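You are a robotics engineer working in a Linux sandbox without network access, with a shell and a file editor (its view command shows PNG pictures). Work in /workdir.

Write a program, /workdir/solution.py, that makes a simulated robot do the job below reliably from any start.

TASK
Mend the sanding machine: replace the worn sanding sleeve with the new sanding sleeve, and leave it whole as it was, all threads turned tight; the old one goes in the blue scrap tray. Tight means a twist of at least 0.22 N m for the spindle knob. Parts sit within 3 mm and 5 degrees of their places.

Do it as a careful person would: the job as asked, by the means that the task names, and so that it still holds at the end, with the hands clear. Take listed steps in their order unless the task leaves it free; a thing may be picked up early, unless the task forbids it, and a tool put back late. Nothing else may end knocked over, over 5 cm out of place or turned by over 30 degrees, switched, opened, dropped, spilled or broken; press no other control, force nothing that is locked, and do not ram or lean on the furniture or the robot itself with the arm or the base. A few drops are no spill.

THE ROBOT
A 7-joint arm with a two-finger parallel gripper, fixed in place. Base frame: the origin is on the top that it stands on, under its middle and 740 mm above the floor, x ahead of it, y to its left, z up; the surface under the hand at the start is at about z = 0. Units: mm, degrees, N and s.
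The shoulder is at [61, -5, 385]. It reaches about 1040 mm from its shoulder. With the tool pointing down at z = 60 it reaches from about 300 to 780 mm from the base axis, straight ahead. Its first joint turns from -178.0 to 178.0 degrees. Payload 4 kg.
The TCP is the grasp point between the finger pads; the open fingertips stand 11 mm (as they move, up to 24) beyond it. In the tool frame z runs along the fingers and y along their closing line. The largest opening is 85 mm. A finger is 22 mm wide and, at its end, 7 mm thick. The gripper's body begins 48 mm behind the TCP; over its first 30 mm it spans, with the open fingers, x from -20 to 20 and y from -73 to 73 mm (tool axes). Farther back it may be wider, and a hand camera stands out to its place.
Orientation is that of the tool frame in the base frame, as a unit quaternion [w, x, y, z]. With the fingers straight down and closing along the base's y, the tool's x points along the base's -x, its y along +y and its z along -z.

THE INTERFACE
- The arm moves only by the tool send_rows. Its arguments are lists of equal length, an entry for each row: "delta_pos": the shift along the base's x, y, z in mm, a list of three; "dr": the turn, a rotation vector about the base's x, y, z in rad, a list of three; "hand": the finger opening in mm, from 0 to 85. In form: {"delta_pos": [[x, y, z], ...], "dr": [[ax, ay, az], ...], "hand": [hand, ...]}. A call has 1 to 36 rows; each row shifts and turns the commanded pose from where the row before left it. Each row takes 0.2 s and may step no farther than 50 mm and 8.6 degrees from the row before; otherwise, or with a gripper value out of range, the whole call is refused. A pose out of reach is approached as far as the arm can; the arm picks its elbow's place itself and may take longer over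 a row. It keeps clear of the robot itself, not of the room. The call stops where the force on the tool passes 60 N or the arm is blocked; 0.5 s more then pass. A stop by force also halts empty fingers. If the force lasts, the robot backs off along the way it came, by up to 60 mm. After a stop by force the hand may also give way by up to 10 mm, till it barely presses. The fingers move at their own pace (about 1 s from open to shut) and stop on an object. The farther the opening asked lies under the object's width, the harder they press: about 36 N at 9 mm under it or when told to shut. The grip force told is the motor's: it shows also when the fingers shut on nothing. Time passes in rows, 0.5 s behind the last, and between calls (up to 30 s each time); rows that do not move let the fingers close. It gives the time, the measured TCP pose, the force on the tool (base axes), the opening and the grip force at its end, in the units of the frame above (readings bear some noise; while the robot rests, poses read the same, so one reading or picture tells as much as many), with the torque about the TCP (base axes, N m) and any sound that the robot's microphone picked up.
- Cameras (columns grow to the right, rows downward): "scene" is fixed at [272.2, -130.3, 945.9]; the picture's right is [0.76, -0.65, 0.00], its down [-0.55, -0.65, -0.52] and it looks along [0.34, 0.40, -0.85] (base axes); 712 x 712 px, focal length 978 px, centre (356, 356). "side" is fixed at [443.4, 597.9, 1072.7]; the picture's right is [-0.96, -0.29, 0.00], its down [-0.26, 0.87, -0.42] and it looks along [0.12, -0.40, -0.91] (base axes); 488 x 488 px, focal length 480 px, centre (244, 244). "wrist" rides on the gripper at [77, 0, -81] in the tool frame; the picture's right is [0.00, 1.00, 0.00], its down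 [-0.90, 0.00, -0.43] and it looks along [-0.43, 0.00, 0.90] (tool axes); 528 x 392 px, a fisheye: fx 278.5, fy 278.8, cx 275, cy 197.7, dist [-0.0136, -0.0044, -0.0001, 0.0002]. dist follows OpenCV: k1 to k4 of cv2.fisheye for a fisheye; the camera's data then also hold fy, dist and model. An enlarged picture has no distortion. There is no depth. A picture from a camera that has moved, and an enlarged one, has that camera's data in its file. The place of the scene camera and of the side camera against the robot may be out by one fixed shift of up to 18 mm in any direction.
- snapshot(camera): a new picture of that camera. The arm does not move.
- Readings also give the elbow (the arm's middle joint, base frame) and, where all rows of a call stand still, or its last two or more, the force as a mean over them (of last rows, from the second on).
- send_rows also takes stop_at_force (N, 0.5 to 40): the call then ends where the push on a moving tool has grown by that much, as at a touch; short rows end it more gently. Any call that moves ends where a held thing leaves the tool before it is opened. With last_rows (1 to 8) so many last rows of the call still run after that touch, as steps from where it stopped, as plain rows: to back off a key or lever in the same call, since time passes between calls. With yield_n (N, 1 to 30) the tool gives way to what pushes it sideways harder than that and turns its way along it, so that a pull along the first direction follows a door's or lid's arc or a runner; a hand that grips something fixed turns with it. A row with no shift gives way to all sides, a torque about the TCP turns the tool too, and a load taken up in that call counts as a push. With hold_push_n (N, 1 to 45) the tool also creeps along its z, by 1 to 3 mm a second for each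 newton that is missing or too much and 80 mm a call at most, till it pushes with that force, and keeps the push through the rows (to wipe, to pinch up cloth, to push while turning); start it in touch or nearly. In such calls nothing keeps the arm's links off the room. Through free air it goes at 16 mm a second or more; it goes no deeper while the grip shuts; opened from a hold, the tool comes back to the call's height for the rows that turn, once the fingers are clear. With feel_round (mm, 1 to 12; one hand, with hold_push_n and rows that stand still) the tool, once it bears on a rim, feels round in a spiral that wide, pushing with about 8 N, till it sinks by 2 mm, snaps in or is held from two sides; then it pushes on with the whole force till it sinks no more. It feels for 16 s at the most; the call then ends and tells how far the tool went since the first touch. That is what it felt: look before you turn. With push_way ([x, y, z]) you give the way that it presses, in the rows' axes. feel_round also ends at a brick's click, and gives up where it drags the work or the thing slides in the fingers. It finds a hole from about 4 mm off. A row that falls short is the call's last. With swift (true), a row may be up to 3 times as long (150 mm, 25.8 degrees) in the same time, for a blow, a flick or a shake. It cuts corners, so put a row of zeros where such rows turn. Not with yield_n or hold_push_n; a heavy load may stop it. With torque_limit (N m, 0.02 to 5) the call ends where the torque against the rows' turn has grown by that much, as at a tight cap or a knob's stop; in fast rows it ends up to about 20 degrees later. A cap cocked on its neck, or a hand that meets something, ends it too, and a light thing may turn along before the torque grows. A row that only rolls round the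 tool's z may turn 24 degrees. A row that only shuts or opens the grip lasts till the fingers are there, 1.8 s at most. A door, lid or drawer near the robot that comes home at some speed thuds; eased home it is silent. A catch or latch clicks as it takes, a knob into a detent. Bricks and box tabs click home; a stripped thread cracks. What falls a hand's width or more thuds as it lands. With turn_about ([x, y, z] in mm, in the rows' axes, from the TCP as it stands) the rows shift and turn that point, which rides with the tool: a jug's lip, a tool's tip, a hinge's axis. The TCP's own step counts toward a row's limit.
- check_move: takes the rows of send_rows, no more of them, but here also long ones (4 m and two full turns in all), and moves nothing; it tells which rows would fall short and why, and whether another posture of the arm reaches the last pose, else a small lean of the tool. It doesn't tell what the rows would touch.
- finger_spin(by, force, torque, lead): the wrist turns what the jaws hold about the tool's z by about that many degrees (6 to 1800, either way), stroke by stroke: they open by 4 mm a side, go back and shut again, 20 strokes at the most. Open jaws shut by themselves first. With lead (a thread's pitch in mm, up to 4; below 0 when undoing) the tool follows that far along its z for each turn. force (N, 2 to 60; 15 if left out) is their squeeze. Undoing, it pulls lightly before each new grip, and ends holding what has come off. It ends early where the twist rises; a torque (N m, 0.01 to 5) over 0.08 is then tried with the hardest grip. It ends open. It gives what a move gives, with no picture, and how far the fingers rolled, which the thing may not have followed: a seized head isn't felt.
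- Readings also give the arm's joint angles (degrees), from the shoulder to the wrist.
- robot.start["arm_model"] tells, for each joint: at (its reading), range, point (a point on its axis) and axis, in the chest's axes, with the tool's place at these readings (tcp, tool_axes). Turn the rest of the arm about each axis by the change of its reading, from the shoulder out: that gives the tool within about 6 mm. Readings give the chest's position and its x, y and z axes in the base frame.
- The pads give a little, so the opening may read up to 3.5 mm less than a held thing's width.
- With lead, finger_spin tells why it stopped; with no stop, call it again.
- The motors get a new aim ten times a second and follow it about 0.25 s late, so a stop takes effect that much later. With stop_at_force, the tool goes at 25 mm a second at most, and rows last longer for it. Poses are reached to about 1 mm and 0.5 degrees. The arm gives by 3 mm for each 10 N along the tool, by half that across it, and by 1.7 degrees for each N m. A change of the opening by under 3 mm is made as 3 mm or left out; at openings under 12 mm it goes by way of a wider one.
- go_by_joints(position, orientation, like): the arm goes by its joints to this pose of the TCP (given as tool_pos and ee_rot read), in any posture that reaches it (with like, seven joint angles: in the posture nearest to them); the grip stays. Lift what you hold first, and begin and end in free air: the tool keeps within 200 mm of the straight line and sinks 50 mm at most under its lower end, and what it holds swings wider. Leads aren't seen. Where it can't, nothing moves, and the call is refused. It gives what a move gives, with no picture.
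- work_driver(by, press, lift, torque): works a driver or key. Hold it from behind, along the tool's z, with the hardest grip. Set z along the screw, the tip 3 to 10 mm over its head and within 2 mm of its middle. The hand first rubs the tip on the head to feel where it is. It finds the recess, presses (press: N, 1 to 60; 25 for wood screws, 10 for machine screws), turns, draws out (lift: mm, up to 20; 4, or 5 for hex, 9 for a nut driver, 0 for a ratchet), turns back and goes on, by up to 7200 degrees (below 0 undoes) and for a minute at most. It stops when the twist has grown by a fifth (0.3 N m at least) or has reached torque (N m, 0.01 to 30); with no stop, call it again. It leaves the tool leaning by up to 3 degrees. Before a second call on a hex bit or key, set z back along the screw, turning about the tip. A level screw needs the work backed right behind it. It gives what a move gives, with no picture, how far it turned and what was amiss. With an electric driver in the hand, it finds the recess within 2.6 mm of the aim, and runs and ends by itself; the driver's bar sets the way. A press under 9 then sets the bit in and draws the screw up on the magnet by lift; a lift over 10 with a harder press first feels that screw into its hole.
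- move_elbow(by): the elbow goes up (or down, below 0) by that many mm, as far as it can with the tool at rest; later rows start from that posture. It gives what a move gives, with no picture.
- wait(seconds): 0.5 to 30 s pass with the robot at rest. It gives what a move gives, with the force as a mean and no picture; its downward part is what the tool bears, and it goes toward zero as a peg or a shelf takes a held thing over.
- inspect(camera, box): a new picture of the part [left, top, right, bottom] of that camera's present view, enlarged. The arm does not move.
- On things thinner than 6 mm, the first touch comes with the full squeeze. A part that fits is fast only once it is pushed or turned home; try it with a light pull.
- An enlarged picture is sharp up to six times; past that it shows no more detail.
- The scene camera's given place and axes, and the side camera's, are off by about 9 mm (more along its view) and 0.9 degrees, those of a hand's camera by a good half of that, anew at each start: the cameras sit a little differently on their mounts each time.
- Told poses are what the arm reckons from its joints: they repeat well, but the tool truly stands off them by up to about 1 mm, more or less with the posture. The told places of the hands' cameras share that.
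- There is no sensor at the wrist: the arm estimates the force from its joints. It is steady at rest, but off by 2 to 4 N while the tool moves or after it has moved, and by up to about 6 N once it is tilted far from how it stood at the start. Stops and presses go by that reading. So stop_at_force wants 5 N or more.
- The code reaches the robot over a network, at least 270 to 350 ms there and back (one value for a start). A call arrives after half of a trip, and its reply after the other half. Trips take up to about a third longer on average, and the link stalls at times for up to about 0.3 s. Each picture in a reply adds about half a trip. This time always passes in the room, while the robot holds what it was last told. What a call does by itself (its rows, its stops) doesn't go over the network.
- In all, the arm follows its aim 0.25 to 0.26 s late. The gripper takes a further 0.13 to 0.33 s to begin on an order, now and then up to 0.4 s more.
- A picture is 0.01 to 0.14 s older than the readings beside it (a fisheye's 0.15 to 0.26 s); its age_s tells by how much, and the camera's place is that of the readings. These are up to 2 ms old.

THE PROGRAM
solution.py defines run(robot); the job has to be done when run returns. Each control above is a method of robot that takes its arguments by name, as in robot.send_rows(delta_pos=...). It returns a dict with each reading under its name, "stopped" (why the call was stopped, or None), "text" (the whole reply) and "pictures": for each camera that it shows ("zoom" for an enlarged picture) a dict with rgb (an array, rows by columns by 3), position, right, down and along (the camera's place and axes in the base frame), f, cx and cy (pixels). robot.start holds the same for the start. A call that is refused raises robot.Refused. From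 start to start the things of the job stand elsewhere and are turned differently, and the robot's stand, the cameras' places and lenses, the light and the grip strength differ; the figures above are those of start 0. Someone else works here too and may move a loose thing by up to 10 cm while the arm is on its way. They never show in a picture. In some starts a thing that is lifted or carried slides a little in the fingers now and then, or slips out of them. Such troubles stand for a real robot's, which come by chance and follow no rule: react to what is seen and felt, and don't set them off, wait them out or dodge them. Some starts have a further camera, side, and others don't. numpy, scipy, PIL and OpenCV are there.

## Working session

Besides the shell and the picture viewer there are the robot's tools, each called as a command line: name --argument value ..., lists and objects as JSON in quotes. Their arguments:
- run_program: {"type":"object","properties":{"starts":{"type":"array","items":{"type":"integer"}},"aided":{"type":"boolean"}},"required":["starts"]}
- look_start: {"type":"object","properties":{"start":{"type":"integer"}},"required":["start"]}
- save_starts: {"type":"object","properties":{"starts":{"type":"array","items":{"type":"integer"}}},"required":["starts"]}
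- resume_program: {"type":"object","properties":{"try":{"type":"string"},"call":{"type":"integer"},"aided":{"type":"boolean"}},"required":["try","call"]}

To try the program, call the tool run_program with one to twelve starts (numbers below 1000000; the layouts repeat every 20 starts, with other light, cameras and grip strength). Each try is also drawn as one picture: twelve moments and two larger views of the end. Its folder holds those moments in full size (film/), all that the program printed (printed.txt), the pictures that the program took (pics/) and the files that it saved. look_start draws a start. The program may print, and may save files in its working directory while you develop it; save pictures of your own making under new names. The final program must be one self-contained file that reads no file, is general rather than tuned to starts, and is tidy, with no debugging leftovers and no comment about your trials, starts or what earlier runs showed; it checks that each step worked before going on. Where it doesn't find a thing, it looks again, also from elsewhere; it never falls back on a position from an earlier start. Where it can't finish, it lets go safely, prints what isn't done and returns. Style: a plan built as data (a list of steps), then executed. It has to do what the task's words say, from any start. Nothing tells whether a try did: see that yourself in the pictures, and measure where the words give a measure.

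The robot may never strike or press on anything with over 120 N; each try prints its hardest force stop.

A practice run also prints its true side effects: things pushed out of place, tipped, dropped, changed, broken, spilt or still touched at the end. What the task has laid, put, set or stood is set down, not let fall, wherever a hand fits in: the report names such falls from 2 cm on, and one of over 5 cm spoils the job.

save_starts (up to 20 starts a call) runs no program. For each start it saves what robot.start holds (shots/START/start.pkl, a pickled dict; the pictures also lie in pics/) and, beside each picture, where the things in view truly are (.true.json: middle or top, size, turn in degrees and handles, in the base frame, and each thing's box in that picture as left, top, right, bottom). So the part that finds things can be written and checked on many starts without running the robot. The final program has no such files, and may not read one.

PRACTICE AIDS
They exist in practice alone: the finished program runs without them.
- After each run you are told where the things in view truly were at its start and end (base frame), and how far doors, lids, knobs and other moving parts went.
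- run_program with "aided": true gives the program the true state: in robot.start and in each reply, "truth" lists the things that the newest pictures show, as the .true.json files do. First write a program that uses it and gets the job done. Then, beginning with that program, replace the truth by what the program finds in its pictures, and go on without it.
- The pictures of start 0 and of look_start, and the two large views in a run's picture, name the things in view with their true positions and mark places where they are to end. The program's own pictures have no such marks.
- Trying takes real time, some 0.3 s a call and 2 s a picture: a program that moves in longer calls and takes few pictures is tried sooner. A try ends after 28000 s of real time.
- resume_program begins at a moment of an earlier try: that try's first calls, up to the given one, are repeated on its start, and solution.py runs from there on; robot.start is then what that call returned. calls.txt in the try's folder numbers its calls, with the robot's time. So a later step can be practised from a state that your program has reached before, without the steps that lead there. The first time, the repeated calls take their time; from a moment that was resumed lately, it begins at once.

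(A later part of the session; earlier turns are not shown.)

```bash
cd /workdir && ls && cat dev/build.sh && cat dev/hdr.py && cat dev/logger.py && cat src/_const.py && cat src/a_geom.py
```

```text
dev
pics
runs
shots
solution.py
src
start0
#!/bin/bash
cd /workdir
cat dev/hdr.py src/_const.py src/[a-z]_*.py > solution.py
if [ "$1" != final ]; then cat dev/logger.py >> solution.py; fi
if [ -n "$2" ]; then cat "$2" >> solution.py; fi
python3 -c "exec(compile(open('solution.py').read(),'solution.py','exec'))"
from collections import namedtuple

import cv2
import numpy as np
from scipy import ndimage, optimize
from scipy.spatial.transform import Rotation



# ---- dev logger (not part of the final program)
import pickle, traceback, sys, time
_run = run
class _Spy:
    def __init__(s, r):
        s.r, s.start, s.Refused, s.f, s.n, s.seen = r, r.start, r.Refused, open('log.txt', 'w'), 0, {}
    def say(s, *a):
        print(*a, file=s.f, flush=True)
    def __getattr__(s, name):
        def call(**kw):
            who = '<'.join(f.name for f in traceback.extract_stack()[::-1][1:7] if f.name not in ('follow', 'run', '_wrapped', 'call', '<module>', 'shift', 'main'))
            o = getattr(s.r, name)(**kw); s.n += 1
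            line = f'{s.n} {name[:4]} {who[:60]}'
            if 'tool_pos' in o and name != 'inspect':
                t = tool_frame(o)
                line += f" t{o['time_s']} {o['tool_pos']} sw{swing_of(t.pos, t.rot):.0f} F{o['ft_force']} M{o['moment'][2]} o{o['opening']} g{o['grasp_force']} q7 {o['joint angles'][6]}"
                line += ' '.join([''] + [l[:90] for l in o['text'].split('\n') if not l.startswith(('chest', 'elbow', 'joints allow', 'ee_rot', 'tool_pos', 'ft_force', 'joint angles', 'grasp_force', 'opening', 'time_s', 'moment', 'mean force'))])
            s.say(line)
            if o.get('pictures'):
                for t in o.get('truth') or []:
                    v = (t.get('centre') or t.get('top'), t.get('tilt'))
                    if s.seen.get(t['name']) != v and 'rail' not in t['name'] and 'leaflet' not in t['name']:
                        s.seen[t['name']] = v; s.say('      T', t['name'], v[0], 'yaw', t['yaw'], 'tilt', v[1])
            return o
        return call
def _spy_on(spy, owner, name):
    f = owner[name] if isinstance(owner, dict) else getattr(owner, name)
    def short(x):
        if isinstance(x, np.ndarray): return np.round(x, 2).tolist() if x.size <= 4 else f'[{len(x)}]'
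        if isinstance(x, Frame): return [short(x.pos), short(x.rot.as_rotvec(degrees=True))]
        if isinstance(x, Part): return x.name
        if isinstance(x, (tuple, list)): return [short(y) for y in x]
        if isinstance(x, float): return round(float(x), 2)
        return x
    def _wrapped(*a, **k):
        r = f(*a, **k)
        spy.say('    =', name, short(r), *(['hand', short(a[0].in_hand)] if name == 'measure_hold' else []))
        return r
    if isinstance(owner, dict): owner[name] = _wrapped
    else: setattr(owner, name, _wrapped)
def run(robot):
    spy = _Spy(robot)
    g = globals()
    for n in SPY_FUNCS:
        if n in g: _spy_on(spy, g, n)
        elif hasattr(Job, n): _spy_on(spy, Job, n)
        elif hasattr(Arm, n): _spy_on(spy, Arm, n)
    import builtins
    def _p(*a):
        builtins.print(*a); spy.say('!!', *a)
    g['print'] = _p
    _run(spy)
SPY_FUNCS = 'calibrate find_washer fit_held_sleeve find_tray spot measure_hold line_up lower_to best_attitude twist'.split()
# The machine and its parts, in mm; heights are above the bench.
TABLE_Z, TABLE_HALF, THROAT_RADIUS = 84.0, 110.0, 42.0
SLEEVE_SEAT, WASHER_SEAT, KNOB_SEAT, THREAD_TIP, THREAD_PITCH = 86.0, 164.0, 176.0, 190.0, 1.25
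SLEEVE_RADIUS, SLEEVE_LENGTH = 22.0, 76.0
WASHER_RINGS = ((21.7, 3.7), (12.7, 11.7), (7.6, 11.7))
INSERT_RADIUS, INSERT_HEIGHT, KNOB_MEAN_RADIUS, KNOB_LOBE = 5.75, 21.6, 18.8, 1.7
KNOB_TOP = KNOB_SEAT + INSERT_HEIGHT
TRAY_HALF, TRAY_RIM, TRAY_FLOOR = (63.0, 78.0), 35.0, 4.0

# Twist in N m. The job asks for 0.22; the reading is noisy, so the knob gets a good margin.
SEATING_TWIST, FINAL_TWIST, LEAST_TWIST = 0.25, 0.50, 0.33

# The wrist turns this far to either side of the arm's direction, in degrees.
SWING = 150.0

# grip: the TCP's height over the part's foot; width: the opening that is read with the part held;
# squeeze and clear: the openings asked for to hold it and to pass round it.
Part = namedtuple("Part", "name height grip width squeeze clear")
KNOB = Part("spindle knob", 22.0, 27.0, 35.3, 20.0, 54.0)
WASHER = Part("clamping washer", 12.0, 29.0, 25.0, 10.0, 46.0)
NEW = Part("new sleeve", SLEEVE_LENGTH, 68.0, 42.5, 36.0, 64.0)
WORN = NEW._replace(name="worn sleeve")

# Where a part is: the middle of its underside, its own upward axis and, for the knob, a lobe's azimuth.
Place = namedtuple("Place", "foot axis turn", defaults=(None,))


class Setback(Exception):
    """A step did not work out; it may be tried again."""


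# ---------------------------------------------------------------- geometry

UP = np.array([0.0, 0.0, 1.0])


def unit(v):
    v = np.asarray(v, float)
    return v / np.maximum(np.linalg.norm(v, axis=-1, keepdims=True), 1e-9)


def towards(degrees):
    """Level unit vector with this azimuth."""
    a = np.radians(degrees)
    return np.array([np.cos(a), np.sin(a), 0.0])


def azimuth(v):
    return float(np.degrees(np.arctan2(v[1], v[0])))


def wrap(degrees, period=360.0):
    return (degrees + period / 2) % period - period / 2


def at_height(p, z):
    return np.array([p[0], p[1], z], float)


def level_gap(a, b):
    return float(np.hypot(a[0] - b[0], a[1] - b[1]))


def angle_between(a, b):
    return float(np.degrees(np.arccos(np.clip(unit(a) @ unit(b), -1, 1))))


def about_vertical(degrees):
    return Rotation.from_euler("z", degrees, degrees=True)


def attitude(heading, lean=0.0):
    """Fingers down, the camera's side facing `heading`, the fingertips swung that way by `lean`."""
    return about_vertical(heading) * Rotation.from_euler("y", -lean, degrees=True) \
        * Rotation.from_euler("x", 180, degrees=True)


def heading_of(rot):
    return azimuth(np.cross(UP, rot.apply([0, 1, 0])))


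def square_to(axis):
    """Two unit vectors square to `axis` and to each other."""
    a = unit(np.cross([0, 1, 0] if abs(axis[1]) < 0.9 else [1, 0, 0], axis))
    return a, np.cross(axis, a)


def circle(centre, radius, axis=UP, count=72):
    a, b = square_to(axis)
    t = np.linspace(0, 2 * np.pi, count, endpoint=False)[:, None]
    return np.asarray(centre, float) + radius * (np.cos(t) * a + np.sin(t) * b)


class Frame:
    """A position and an orientation."""

    def __init__(self, pos, rot):
        self.pos, self.rot = np.array(pos, float), rot

    def __mul__(self, other):
        return Frame(self.out(other.pos), self.rot * other.rot)

    def inverse(self):
        return Frame(-self.rot.inv().apply(self.pos), self.rot.inv())

    def out(self, points):
        return np.asarray(points, float) @ self.rot.as_matrix().T + self.pos

    def into(self, points):
        return (np.asarray(points, float) - self.pos) @ self.rot.as_matrix()


def camera_frame(picture):
    axes = np.column_stack([picture[k] for k in ("right", "down", "along")])
    return Frame(picture["position"], Rotation.from_matrix(axes))


def tool_frame(reading):
    w, x, y, z = reading["ee_rot"]
    return Frame(reading["tool_pos"], Rotation.from_quat([x, y, z, w]))


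class View:
    """A picture with the place and the lens of its camera."""

    def __init__(self, picture, fix=None):
        self.rgb = np.asarray(picture["rgb"], np.float32)
        self.told = camera_frame(picture)
        self.frame = self.told * fix if fix else self.told
        self.focal = np.array([picture["f"], picture.get("fy", picture["f"])], float)
        self.middle = np.array([picture["cx"], picture["cy"]], float) - 0.5
        self.fisheye = picture.get("model") == "fisheye"
        self.dist = picture.get("dist")

    def _bend(self, theta):
        return theta * (1 + sum(k * theta ** (2 * i + 2) for i, k in enumerate(self.dist)))

    def project(self, points, frame=None):
        p = (frame or self.frame).into(points)
        if self.fisheye:
            off = np.maximum(np.linalg.norm(p[..., :2], axis=-1, keepdims=True), 1e-9)
            theta = np.minimum(np.arctan2(off, p[..., 2:]), 1.6)
            return self.middle + self.focal * p[..., :2] * self._bend(theta) / off
        return self.middle + self.focal * p[..., :2] / np.maximum(p[..., 2:], 1e-3)

    def rays(self, pixels):
        q = (np.asarray(pixels, float) - self.middle) / self.focal
        if self.fisheye:
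            bent = np.maximum(np.linalg.norm(q, axis=-1, keepdims=True), 1e-9)
            theta = bent
            for _ in range(5):
                theta = theta + bent - self._bend(theta)
            local = np.concatenate([q / bent * np.sin(theta), np.cos(theta)], -1)
        else:
            local = unit(np.concatenate([q, np.ones_like(q[..., :1])], -1))
        return local @ self.frame.rot.as_matrix().T

    def on_level(self, pixels, z):
        """Where the rays of these pixels meet the height z."""
        d = self.rays(pixels)
        return self.frame.pos + d * (z - self.frame.pos[2]) / np.minimum(d[..., 2:], -1e-3)

    def pixels_per_mm(self, point):
        local = self.frame.into(point)
        return self.focal[0] / (np.linalg.norm(local) if self.fisheye else max(local[2], 1.0))

    def shows(self, pixels, margin=2):
        h, w = self.rgb.shape[:2]
        u, v = pixels[..., 0], pixels[..., 1]
        return (u >= margin) & (v >= margin) & (u <= w - 1 - margin) & (v <= h - 1 - margin)

    def sample(self, pixels, image=None):
        image = self.rgb if image is None else image
        flat = np.asarray(pixels, float).reshape(-1, 2)
        where = [flat[:, 1], flat[:, 0]]
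        layers = image[..., None] if image.ndim == 2 else image
        values = np.stack([ndimage.map_coordinates(layers[..., c], where, order=1, mode="nearest")
                           for c in range(layers.shape[2])], -1)
        return values.reshape(pixels.shape[:-1] + image.shape[2:])
```

```bash
cd /workdir && cat src/b_vision.py src/c_shapes.py
```

```text
# ------------------------------------------------------------------ vision

def balanced(view):
    """The picture with its colour cast taken out, judged by its grey parts."""
    pixels = view.rgb[::3, ::3].reshape(-1, 3) + 1
    level = pixels.mean(1)
    grey = (np.ptp(pixels, axis=1) < 0.3 * level) & (level > 50) & (level < 235)
    if grey.sum() < 200:
        return view.rgb
    return view.rgb / np.median(pixels[grey] / level[grey, None], axis=0).astype(np.float32)


def tint(view, name):
    """How red, blue or brassy each pixel is, whatever its brightness."""
    r, g, b = np.moveaxis(cv2.GaussianBlur(balanced(view), (0, 0), 0.8), -1, 0)
    excess = {"red": r - g - np.maximum(g - b, 0) * 1.5,
              "blue": b - r,
              "brass": np.minimum(r, 1.3 * g) - b}[name]
    return excess / (r + g + b + 25)


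def shade(view, blur=0.8):
    """The logarithm of each pixel's brightness."""
    return np.log(cv2.GaussianBlur(view.rgb.mean(2), (0, 0), blur) + 12)


def blobs(mask, least=6):
    """The outlines of a mask's patches, the largest first."""
    found, _ = cv2.findContours(mask.astype(np.uint8), cv2.RETR_EXTERNAL, cv2.CHAIN_APPROX_NONE)
    found = sorted((c for c in found if cv2.contourArea(c) >= least), key=cv2.contourArea, reverse=True)
    return [c[:, 0].astype(float) for c in found]


def level_grid(centre, half, step):
    ticks = np.arange(-half, half + step / 2, step)
    x, y = np.meshgrid(ticks, ticks, indexing="ij")
    return np.stack([x, y, np.zeros_like(x)], -1) + centre


def seek_edges(view, image, points, outward, reach, sign=0):
    """The strongest edge within `reach` mm of each point along `outward`: pixels and heights of step.

    With sign 1 the image has to rise outwards, with -1 to fall, with 0 either."""
    start = view.project(points)
    across = view.project(points + 0.1 * outward) - start
    span = max(3, int(reach * view.pixels_per_mm(points.mean(0))))
    offsets = np.arange(-span - 2, span + 2.01, 0.5)
    across = unit(across)
    track = start[:, None] + offsets[None, :, None] * across[:, None]
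    values = view.sample(track, image)
    rise = values[:, 8:] - values[:, :-8]
    rise = rise * sign if sign else np.abs(rise)
    slope = ndimage.gaussian_filter1d(values, 2.0, axis=1, order=1)[:, 4:-4]
    slope = slope * sign if sign else np.abs(slope)
    best = np.clip(slope.argmax(1), 1, slope.shape[1] - 2)
    row = np.arange(len(points))
    before, peak, after = (slope[row, best + k] for k in (-1, 0, 1))
    shift = np.clip(0.5 * (after - before) / np.maximum(2 * peak - before - after, 1e-9), -1, 1)
    pixels = start + (offsets[best + 4] + 0.5 * shift)[:, None] * across
    return pixels, np.where(view.shows(pixels, 4), rise[row, best], 0.0)


def off_circle(view, pixels, centre, radius, axis=UP, frame=None):
    """How far outside a circle the pixels lie, in mm within its plane."""
    eye, d = view.frame.pos, view.rays(pixels)
    if frame is not None:
        eye, d = frame.pos, (frame.rot * view.frame.rot.inv()).apply(d)
    hits = eye + d * (((centre - eye) @ axis) / (d @ axis))[:, None]
    return np.linalg.norm(hits - centre, axis=1) - radius


def robust_fit(residuals, start, scale):
    return optimize.least_squares(residuals, start, loss="cauchy", f_scale=scale, max_nfev=60).x


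def fit_circle(view, image, centre, radius, sign, step, reaches, axis=UP, free_depth=False):
    """Pulls a circle onto the picture's edges: its centre, its edge pixels and their share of the round."""
    a, b = square_to(axis)
    basis = np.array([a, b, axis] if free_depth else [a, b])
    centre = np.array(centre, float)
    for reach in reaches:
        points = circle(centre, radius, axis)
        pixels, height = seek_edges(view, image, points, unit(points - centre), reach, sign)
        pixels = pixels[height > step]
        if len(pixels) < 10:
            return centre, pixels, 0.0
        move = robust_fit(lambda m: off_circle(view, pixels, centre + m @ basis, radius, axis),
                          np.zeros(len(basis)), reach / 5)
        centre = centre + move @ basis
    near = np.abs(off_circle(view, pixels, centre, radius, axis)) < max(0.3, 1.2 / view.pixels_per_mm(centre))
    return centre, pixels[near], near.sum() / len(points)


def ring_scores(view, grid):
    """How much each grid point looks like the middle of the dark throat ring in the machine's table."""
    image = shade(view)
    score = np.zeros(grid.shape[:-1])
    for way in circle([0, 0, 0], 1.0, count=20):
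        inner, outer = (view.project(grid + r * way) for r in (THROAT_RADIUS - 4, THROAT_RADIUS + 4))
        contrast = view.sample(outer, image) - view.sample(inner, image)
        score += np.clip(contrast, -0.2, 0.4) * view.shows(outer)
    return score / (20 * 0.4)


def find_machine(view):
    """The foot of the spindle in a wide view: a throat ring with the brass of the knob above it."""
    h, w = view.rgb.shape[:2]
    grid = level_grid(view.on_level(np.array([w / 2, h / 2]), TABLE_Z), 420, 4.0)
    score = ring_scores(view, grid)
    brass, dark = tint(view, "brass"), shade(view)
    best, best_score = None, 0.0
    for i, j in np.argwhere((score == ndimage.maximum_filter(score, 9)) & (score > 0.45)):
        near = level_grid(at_height(grid[i, j], KNOB_TOP), 9, 1.0).reshape(-1, 3)
        gold = view.sample(view.project(near), brass)
        top = near[gold.argmax()]
        knob = np.median(view.sample(view.project(circle(top, 13)), dark))
        table = np.median(view.sample(view.project(circle(grid[i, j], 60)), dark))
        if gold.max() > 0.07 and table - knob > 0.25 and score[i, j] + gold.max() > best_score:
            best, best_score = grid[i, j], score[i, j] + gold.max()
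    return best


def find_throat(view, guess, within):
    """The throat ring's centre and edge pixels, or None."""
    grid = level_grid(at_height(guess, TABLE_Z), within, 1.5).reshape(-1, 3)
    start = grid[ring_scores(view, grid).argmax()]
    centre, pixels, share = fit_circle(view, shade(view), start, THROAT_RADIUS, 1, 0.12, (4, 1.5), UP, True)
    return (centre, pixels) if share > 0.35 else None


def find_inserts(view, z, axis=UP, free_depth=False):
    """The brass inserts at about this height: each one's centre and edge pixels."""
    brass, dark = tint(view, "brass"), shade(view)
    found = []
    for outline in blobs(cv2.morphologyEx((brass > 0.17).astype(np.uint8), cv2.MORPH_CLOSE, np.ones((3, 3))))[:12]:
        hull = cv2.convexHull(outline.astype(np.float32))[:, 0]
        middle, radius = cv2.minEnclosingCircle(view.on_level(hull, z)[:, :2].astype(np.float32))
        if not 0.65 * INSERT_RADIUS < radius < 1.5 * INSERT_RADIUS:
            continue
        start = at_height(middle, z)
        if free_depth:
            start = view.frame.pos + (start - view.frame.pos) * INSERT_RADIUS / radius
        centre, pixels, share = fit_circle(view, view.rgb[..., 0] - view.rgb[..., 2], start, INSERT_RADIUS,
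                                           -1, 12, (1.2, 0.6), axis, free_depth)
        around = view.project(circle(centre, 12, axis))
        if share > 0.6 and np.median(view.sample(around, brass)) < 0.08 \
                and np.median(view.sample(around, dark)) < np.log(150):
            found.append((centre, pixels))
    return found


def knob_outline(top, turn, inset=0.0, count=120):
    angle = np.linspace(0, 2 * np.pi, count, endpoint=False)
    radius = KNOB_MEAN_RADIUS + KNOB_LOBE * np.cos(6 * (angle - np.radians(turn))) - inset
    return top + radius[:, None] * np.column_stack([np.cos(angle), np.sin(angle), np.zeros(count)])


def knob_turn(view, top):
    """The azimuth of one of the six lobes of an upright knob."""
    image = shade(view)
    turns = np.arange(0, 60, 0.5)
    scores = []
    for turn in turns:
        inner, outer = (view.sample(view.project(knob_outline(top - 1.5 * UP, turn, inset)), image)
                        for inset in (0.9, -0.9))
        scores.append(np.clip(np.abs(outer - inner), 0, 0.4).mean())
    return float(turns[ndimage.gaussian_filter1d(np.array(scores), 4, mode="wrap").argmax()])


def table_turn(view, spindle):
    """The azimuth of one side of the machine's square table."""
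    image = shade(view)
    along = np.linspace(-80, 80, 33)[:, None]
    turns = np.arange(0, 90, 0.5)
    scores = np.zeros(len(turns))
    for i, turn in enumerate(turns):
        for side in turn + np.arange(0, 360, 90):
            edge = at_height(spindle, TABLE_Z) + TABLE_HALF * towards(side) + along * towards(side + 90)
            inner, outer = (view.sample(view.project(edge + d * towards(side)), image) for d in (-3, 3))
            scores[i] += np.clip(np.abs(inner - outer), 0, 0.2).mean()
    return float(turns[ndimage.gaussian_filter1d(scores, 2, mode="wrap").argmax()])


def calibrate(sightings, spindle):
    """Solves for the hand camera's mounting error and the spindle's place.

    Each sighting is a view with the edge pixels of the throat ring and of the knob's insert."""
    def unpack(x):
        return Frame(x[:3], Rotation.from_rotvec(x[3:6], degrees=True)), np.array([x[6], x[7], x[8]])

    def residuals(x):
        fix, foot = unpack(x)
        out = [x[:3] / 5, x[3:6] / 0.7, [x[8] / 1.0], x[9:] / 0.25]
        for (view, throat, insert), slack in zip(sightings, x[9:].reshape(-1, 3)):
            frame = view.told * fix
            frame.pos += slack
            for pixels, z, radius in ((throat, TABLE_Z, THROAT_RADIUS), (insert, KNOB_TOP, INSERT_RADIUS)):
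                off = off_circle(view, pixels, foot + z * UP, radius, frame=frame)
                out.append(off / (0.04 * np.sqrt(len(pixels))))
        return np.concatenate(out)

    start = np.zeros(9 + 3 * len(sightings))
    start[6:8] = spindle[:2]
    x = optimize.least_squares(residuals, start, loss="soft_l1", f_scale=2.0).x
    return *unpack(x), float(np.abs(x[9:]).max())


def outside_hull(view, pixels, points):
    """How far the pixels lie outside the outline of a convex body with these corner points, in mm."""
    middle = points.mean(0) - view.frame.pos
    look = unit(middle)
    across = np.array(square_to(look)).T
    flat = [(d @ across) / (d @ look)[:, None] for d in (view.rays(pixels), points - view.frame.pos)]
    corners = flat[1][cv2.convexHull(flat[1].astype(np.float32), returnPoints=False)[:, 0]]
    normals = unit((np.roll(corners, -1, 0) - corners) @ [[0, -1], [1, 0]])
    blur = (1.4 if view.fisheye else 0.8) / view.focal[0]
    return ((flat[0] @ normals.T - (corners * normals).sum(1)).max(1) + blur) * np.linalg.norm(middle)


def fit_outline(view, pixels, body, start, scales, prior=None):
    """Fits body(x), a convex body, to an outline that may be partly hidden.

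    Gives x and the share of the outline that it explains."""
    pixels = pixels[view.shows(pixels, 3)]
    pixels = pixels[::max(1, len(pixels) // 200)]
    x = start = np.array(start, float)
    if len(pixels) < 12:
        return x, 0.0
    for scale in scales:
        def residuals(x):
            off = outside_hull(view, pixels, body(x)) / scale
            soft = np.where(off > 0, np.sqrt(2 * np.sqrt(1 + off ** 2) - 2), -np.sqrt(np.log1p(off ** 2) + 1e-12))
            return soft if prior is None else np.concatenate([soft, (x - start) / prior])
        x = optimize.least_squares(residuals, x, max_nfev=30).x
    return x, float(np.mean(np.abs(outside_hull(view, pixels, body(x))) < 2 * scales[-1]))


def tube(middle, axis):
    return np.vstack([circle(middle + end * SLEEVE_LENGTH / 2 * axis, SLEEVE_RADIUS, axis, 48) for end in (-1, 1)])


def red_outlines(view):
    red = tint(view, "red") > 0.11
    return blobs(cv2.morphologyEx(red.astype(np.uint8), cv2.MORPH_CLOSE, np.ones((3, 3))), 40)


def fit_resting_sleeve(view, outline, floors):
    """The sleeve that this outline shows, standing or lying on one of the floors: middle, axis and fit."""
    centre = (outline.min(0) + outline.max(0)) / 2
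    fine = max(0.35, 0.7 / view.pixels_per_mm(view.on_level(centre, SLEEVE_RADIUS)))
    fits = []
    for floor in floors:
        z = floor + SLEEVE_LENGTH / 2
        x, share = fit_outline(view, outline, lambda x: tube(at_height(x, z), UP),
                               view.on_level(centre, z)[:2], (3, fine))
        fits.append((at_height(x, z), UP, share))
    if max(share for *_, share in fits) < 0.85:
        for floor in floors:
            z = floor + SLEEVE_RADIUS
            flat = view.on_level(outline, z)[:, :2]
            turn = azimuth(np.linalg.svd(flat - flat.mean(0), full_matrices=False)[2][0])
            x, share = fit_outline(view, outline, lambda x: tube(at_height(x, z), towards(x[2])),
                                   [*view.on_level(centre, z)[:2], turn], (3, fine))
            fits.append((at_height(x, z), towards(x[2]), share - 0.05))
    return max(fits, key=lambda fit: fit[2])


def beside_pads(view, pixels, tool, opening):
    """Which of the pixels see neither finger pad."""
    eye, d = tool.into(view.frame.pos), view.rays(pixels) @ tool.rot.as_matrix()
    sideways = np.where(np.abs(d[:, 1]) < 1e-6, 1e-6, d[:, 1])
    hits = eye + d * ((np.sign(sideways) * (opening / 2 - 2) - eye[1]) / sideways)[:, None]
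    return (np.abs(hits[:, 0]) > 19) | (hits[:, 2] > 32)


def fit_held_sleeve(view, place, tool, opening):
    """The red sleeve between the fingers, near the given place: its place and the fit."""
    outlines = red_outlines(view)
    if not outlines:
        return place, 0.0
    a, b = square_to(place.axis)
    middle = place.foot + place.axis * SLEEVE_LENGTH / 2

    def pose(x):
        return middle + x[:3], unit(place.axis + np.radians(x[3]) * a + np.radians(x[4]) * b)

    outline = outlines[0][beside_pads(view, outlines[0], tool, opening)]
    x, share = fit_outline(view, outline, lambda x: tube(*pose(x)), np.zeros(5), (2, 0.7, 0.25), 10.0)
    middle, axis = pose(x)
    return Place(middle - axis * SLEEVE_LENGTH / 2, axis), share


def tray_corners(middle, turn):
    round_off = 10.0
    u, v = (np.array(TRAY_HALF) - round_off)[:, None] * [towards(turn), towards(turn + 90)]
    return np.vstack([circle(at_height(middle + i * u + j * v, z), round_off, count=12)
                      for i in (-1, 1) for j in (-1, 1) for z in (0, TRAY_RIM)])


def blue_outlines(view):
    blue = (tint(view, "blue") > 0.13).astype(np.uint8)
    return blobs(cv2.morphologyEx(blue, cv2.MORPH_OPEN, np.ones((3, 3))), 60)


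def find_tray(view):
    """The blue tray's middle and turn, or None."""
    outlines = blue_outlines(view)
    if not outlines:
        return None
    first = view.on_level(outlines[0], TRAY_RIM).mean(0)
    outline = np.vstack([o for o in outlines if level_gap(view.on_level(o, TRAY_RIM).mean(0), first) < 150])
    middle, size, turn = cv2.minAreaRect(view.on_level(outline, TRAY_RIM)[:, :2].astype(np.float32))
    if max(size) < 110 or min(size) < 60 or max(size) > 260:
        return None
    x, share = max((fit_outline(view, outline, lambda x: tray_corners(at_height(x, 0), x[2]),
                                [*middle, turn + quarter], (5, 2)) for quarter in (0, 90)), key=lambda f: f[1])
    return (at_height(x, 0), x[2]) if share > 0.35 else None


def ring_evidence(view, feet, rings, axis=UP, count=24):
    """How plainly the picture shows rings (radius, height) about an axis through each of the feet."""
    blur = max(0.7, 0.4 * view.pixels_per_mm(feet.reshape(-1, 3).mean(0)))
    image = np.log(cv2.GaussianBlur(view.rgb, (0, 0), blur) + 12)
    image = image.mean(2) + 2.0 * (image[..., 2] - image[..., 0])
    gx, gy = (cv2.Sobel(image, cv2.CV_32F, *order) * blur / 3 for order in ((1, 0), (0, 1)))
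    slopes = np.dstack([gx, gy])
    score = np.zeros(feet.shape[:-1])
    for radius, height in rings:
        for way in circle([0, 0, 0], 1.0, axis, count):
            point = feet + height * axis + radius * way
            pixels = view.project(point)
            tangent = unit(view.project(point + 0.1 * np.cross(axis, way)) - pixels)
            slope = view.sample(pixels, slopes)
            along = np.abs((slope * tangent).sum(-1))
            across = np.abs(slope[..., 0] * tangent[..., 1] - slope[..., 1] * tangent[..., 0])
            score += np.clip((across - 1.5 * along) / 0.1, -0.3, 1) * view.shows(pixels)
    return score / (len(rings) * count)


def find_washer(view, guess, within, rings=WASHER_RINGS):
    """The middle of the washer's underside at the height of the guess, and the evidence for it."""
    foot, score = np.array(guess, float), 0.0
    for half, step in ((within, 1.0), (1.2, 0.2)):
        grid = level_grid(foot, half, step).reshape(-1, 3)
        scores = ring_evidence(view, grid, rings, count=24 if step > 0.5 else 60)
        foot, score = grid[scores.argmax()], float(scores.max())
    return foot, score
```

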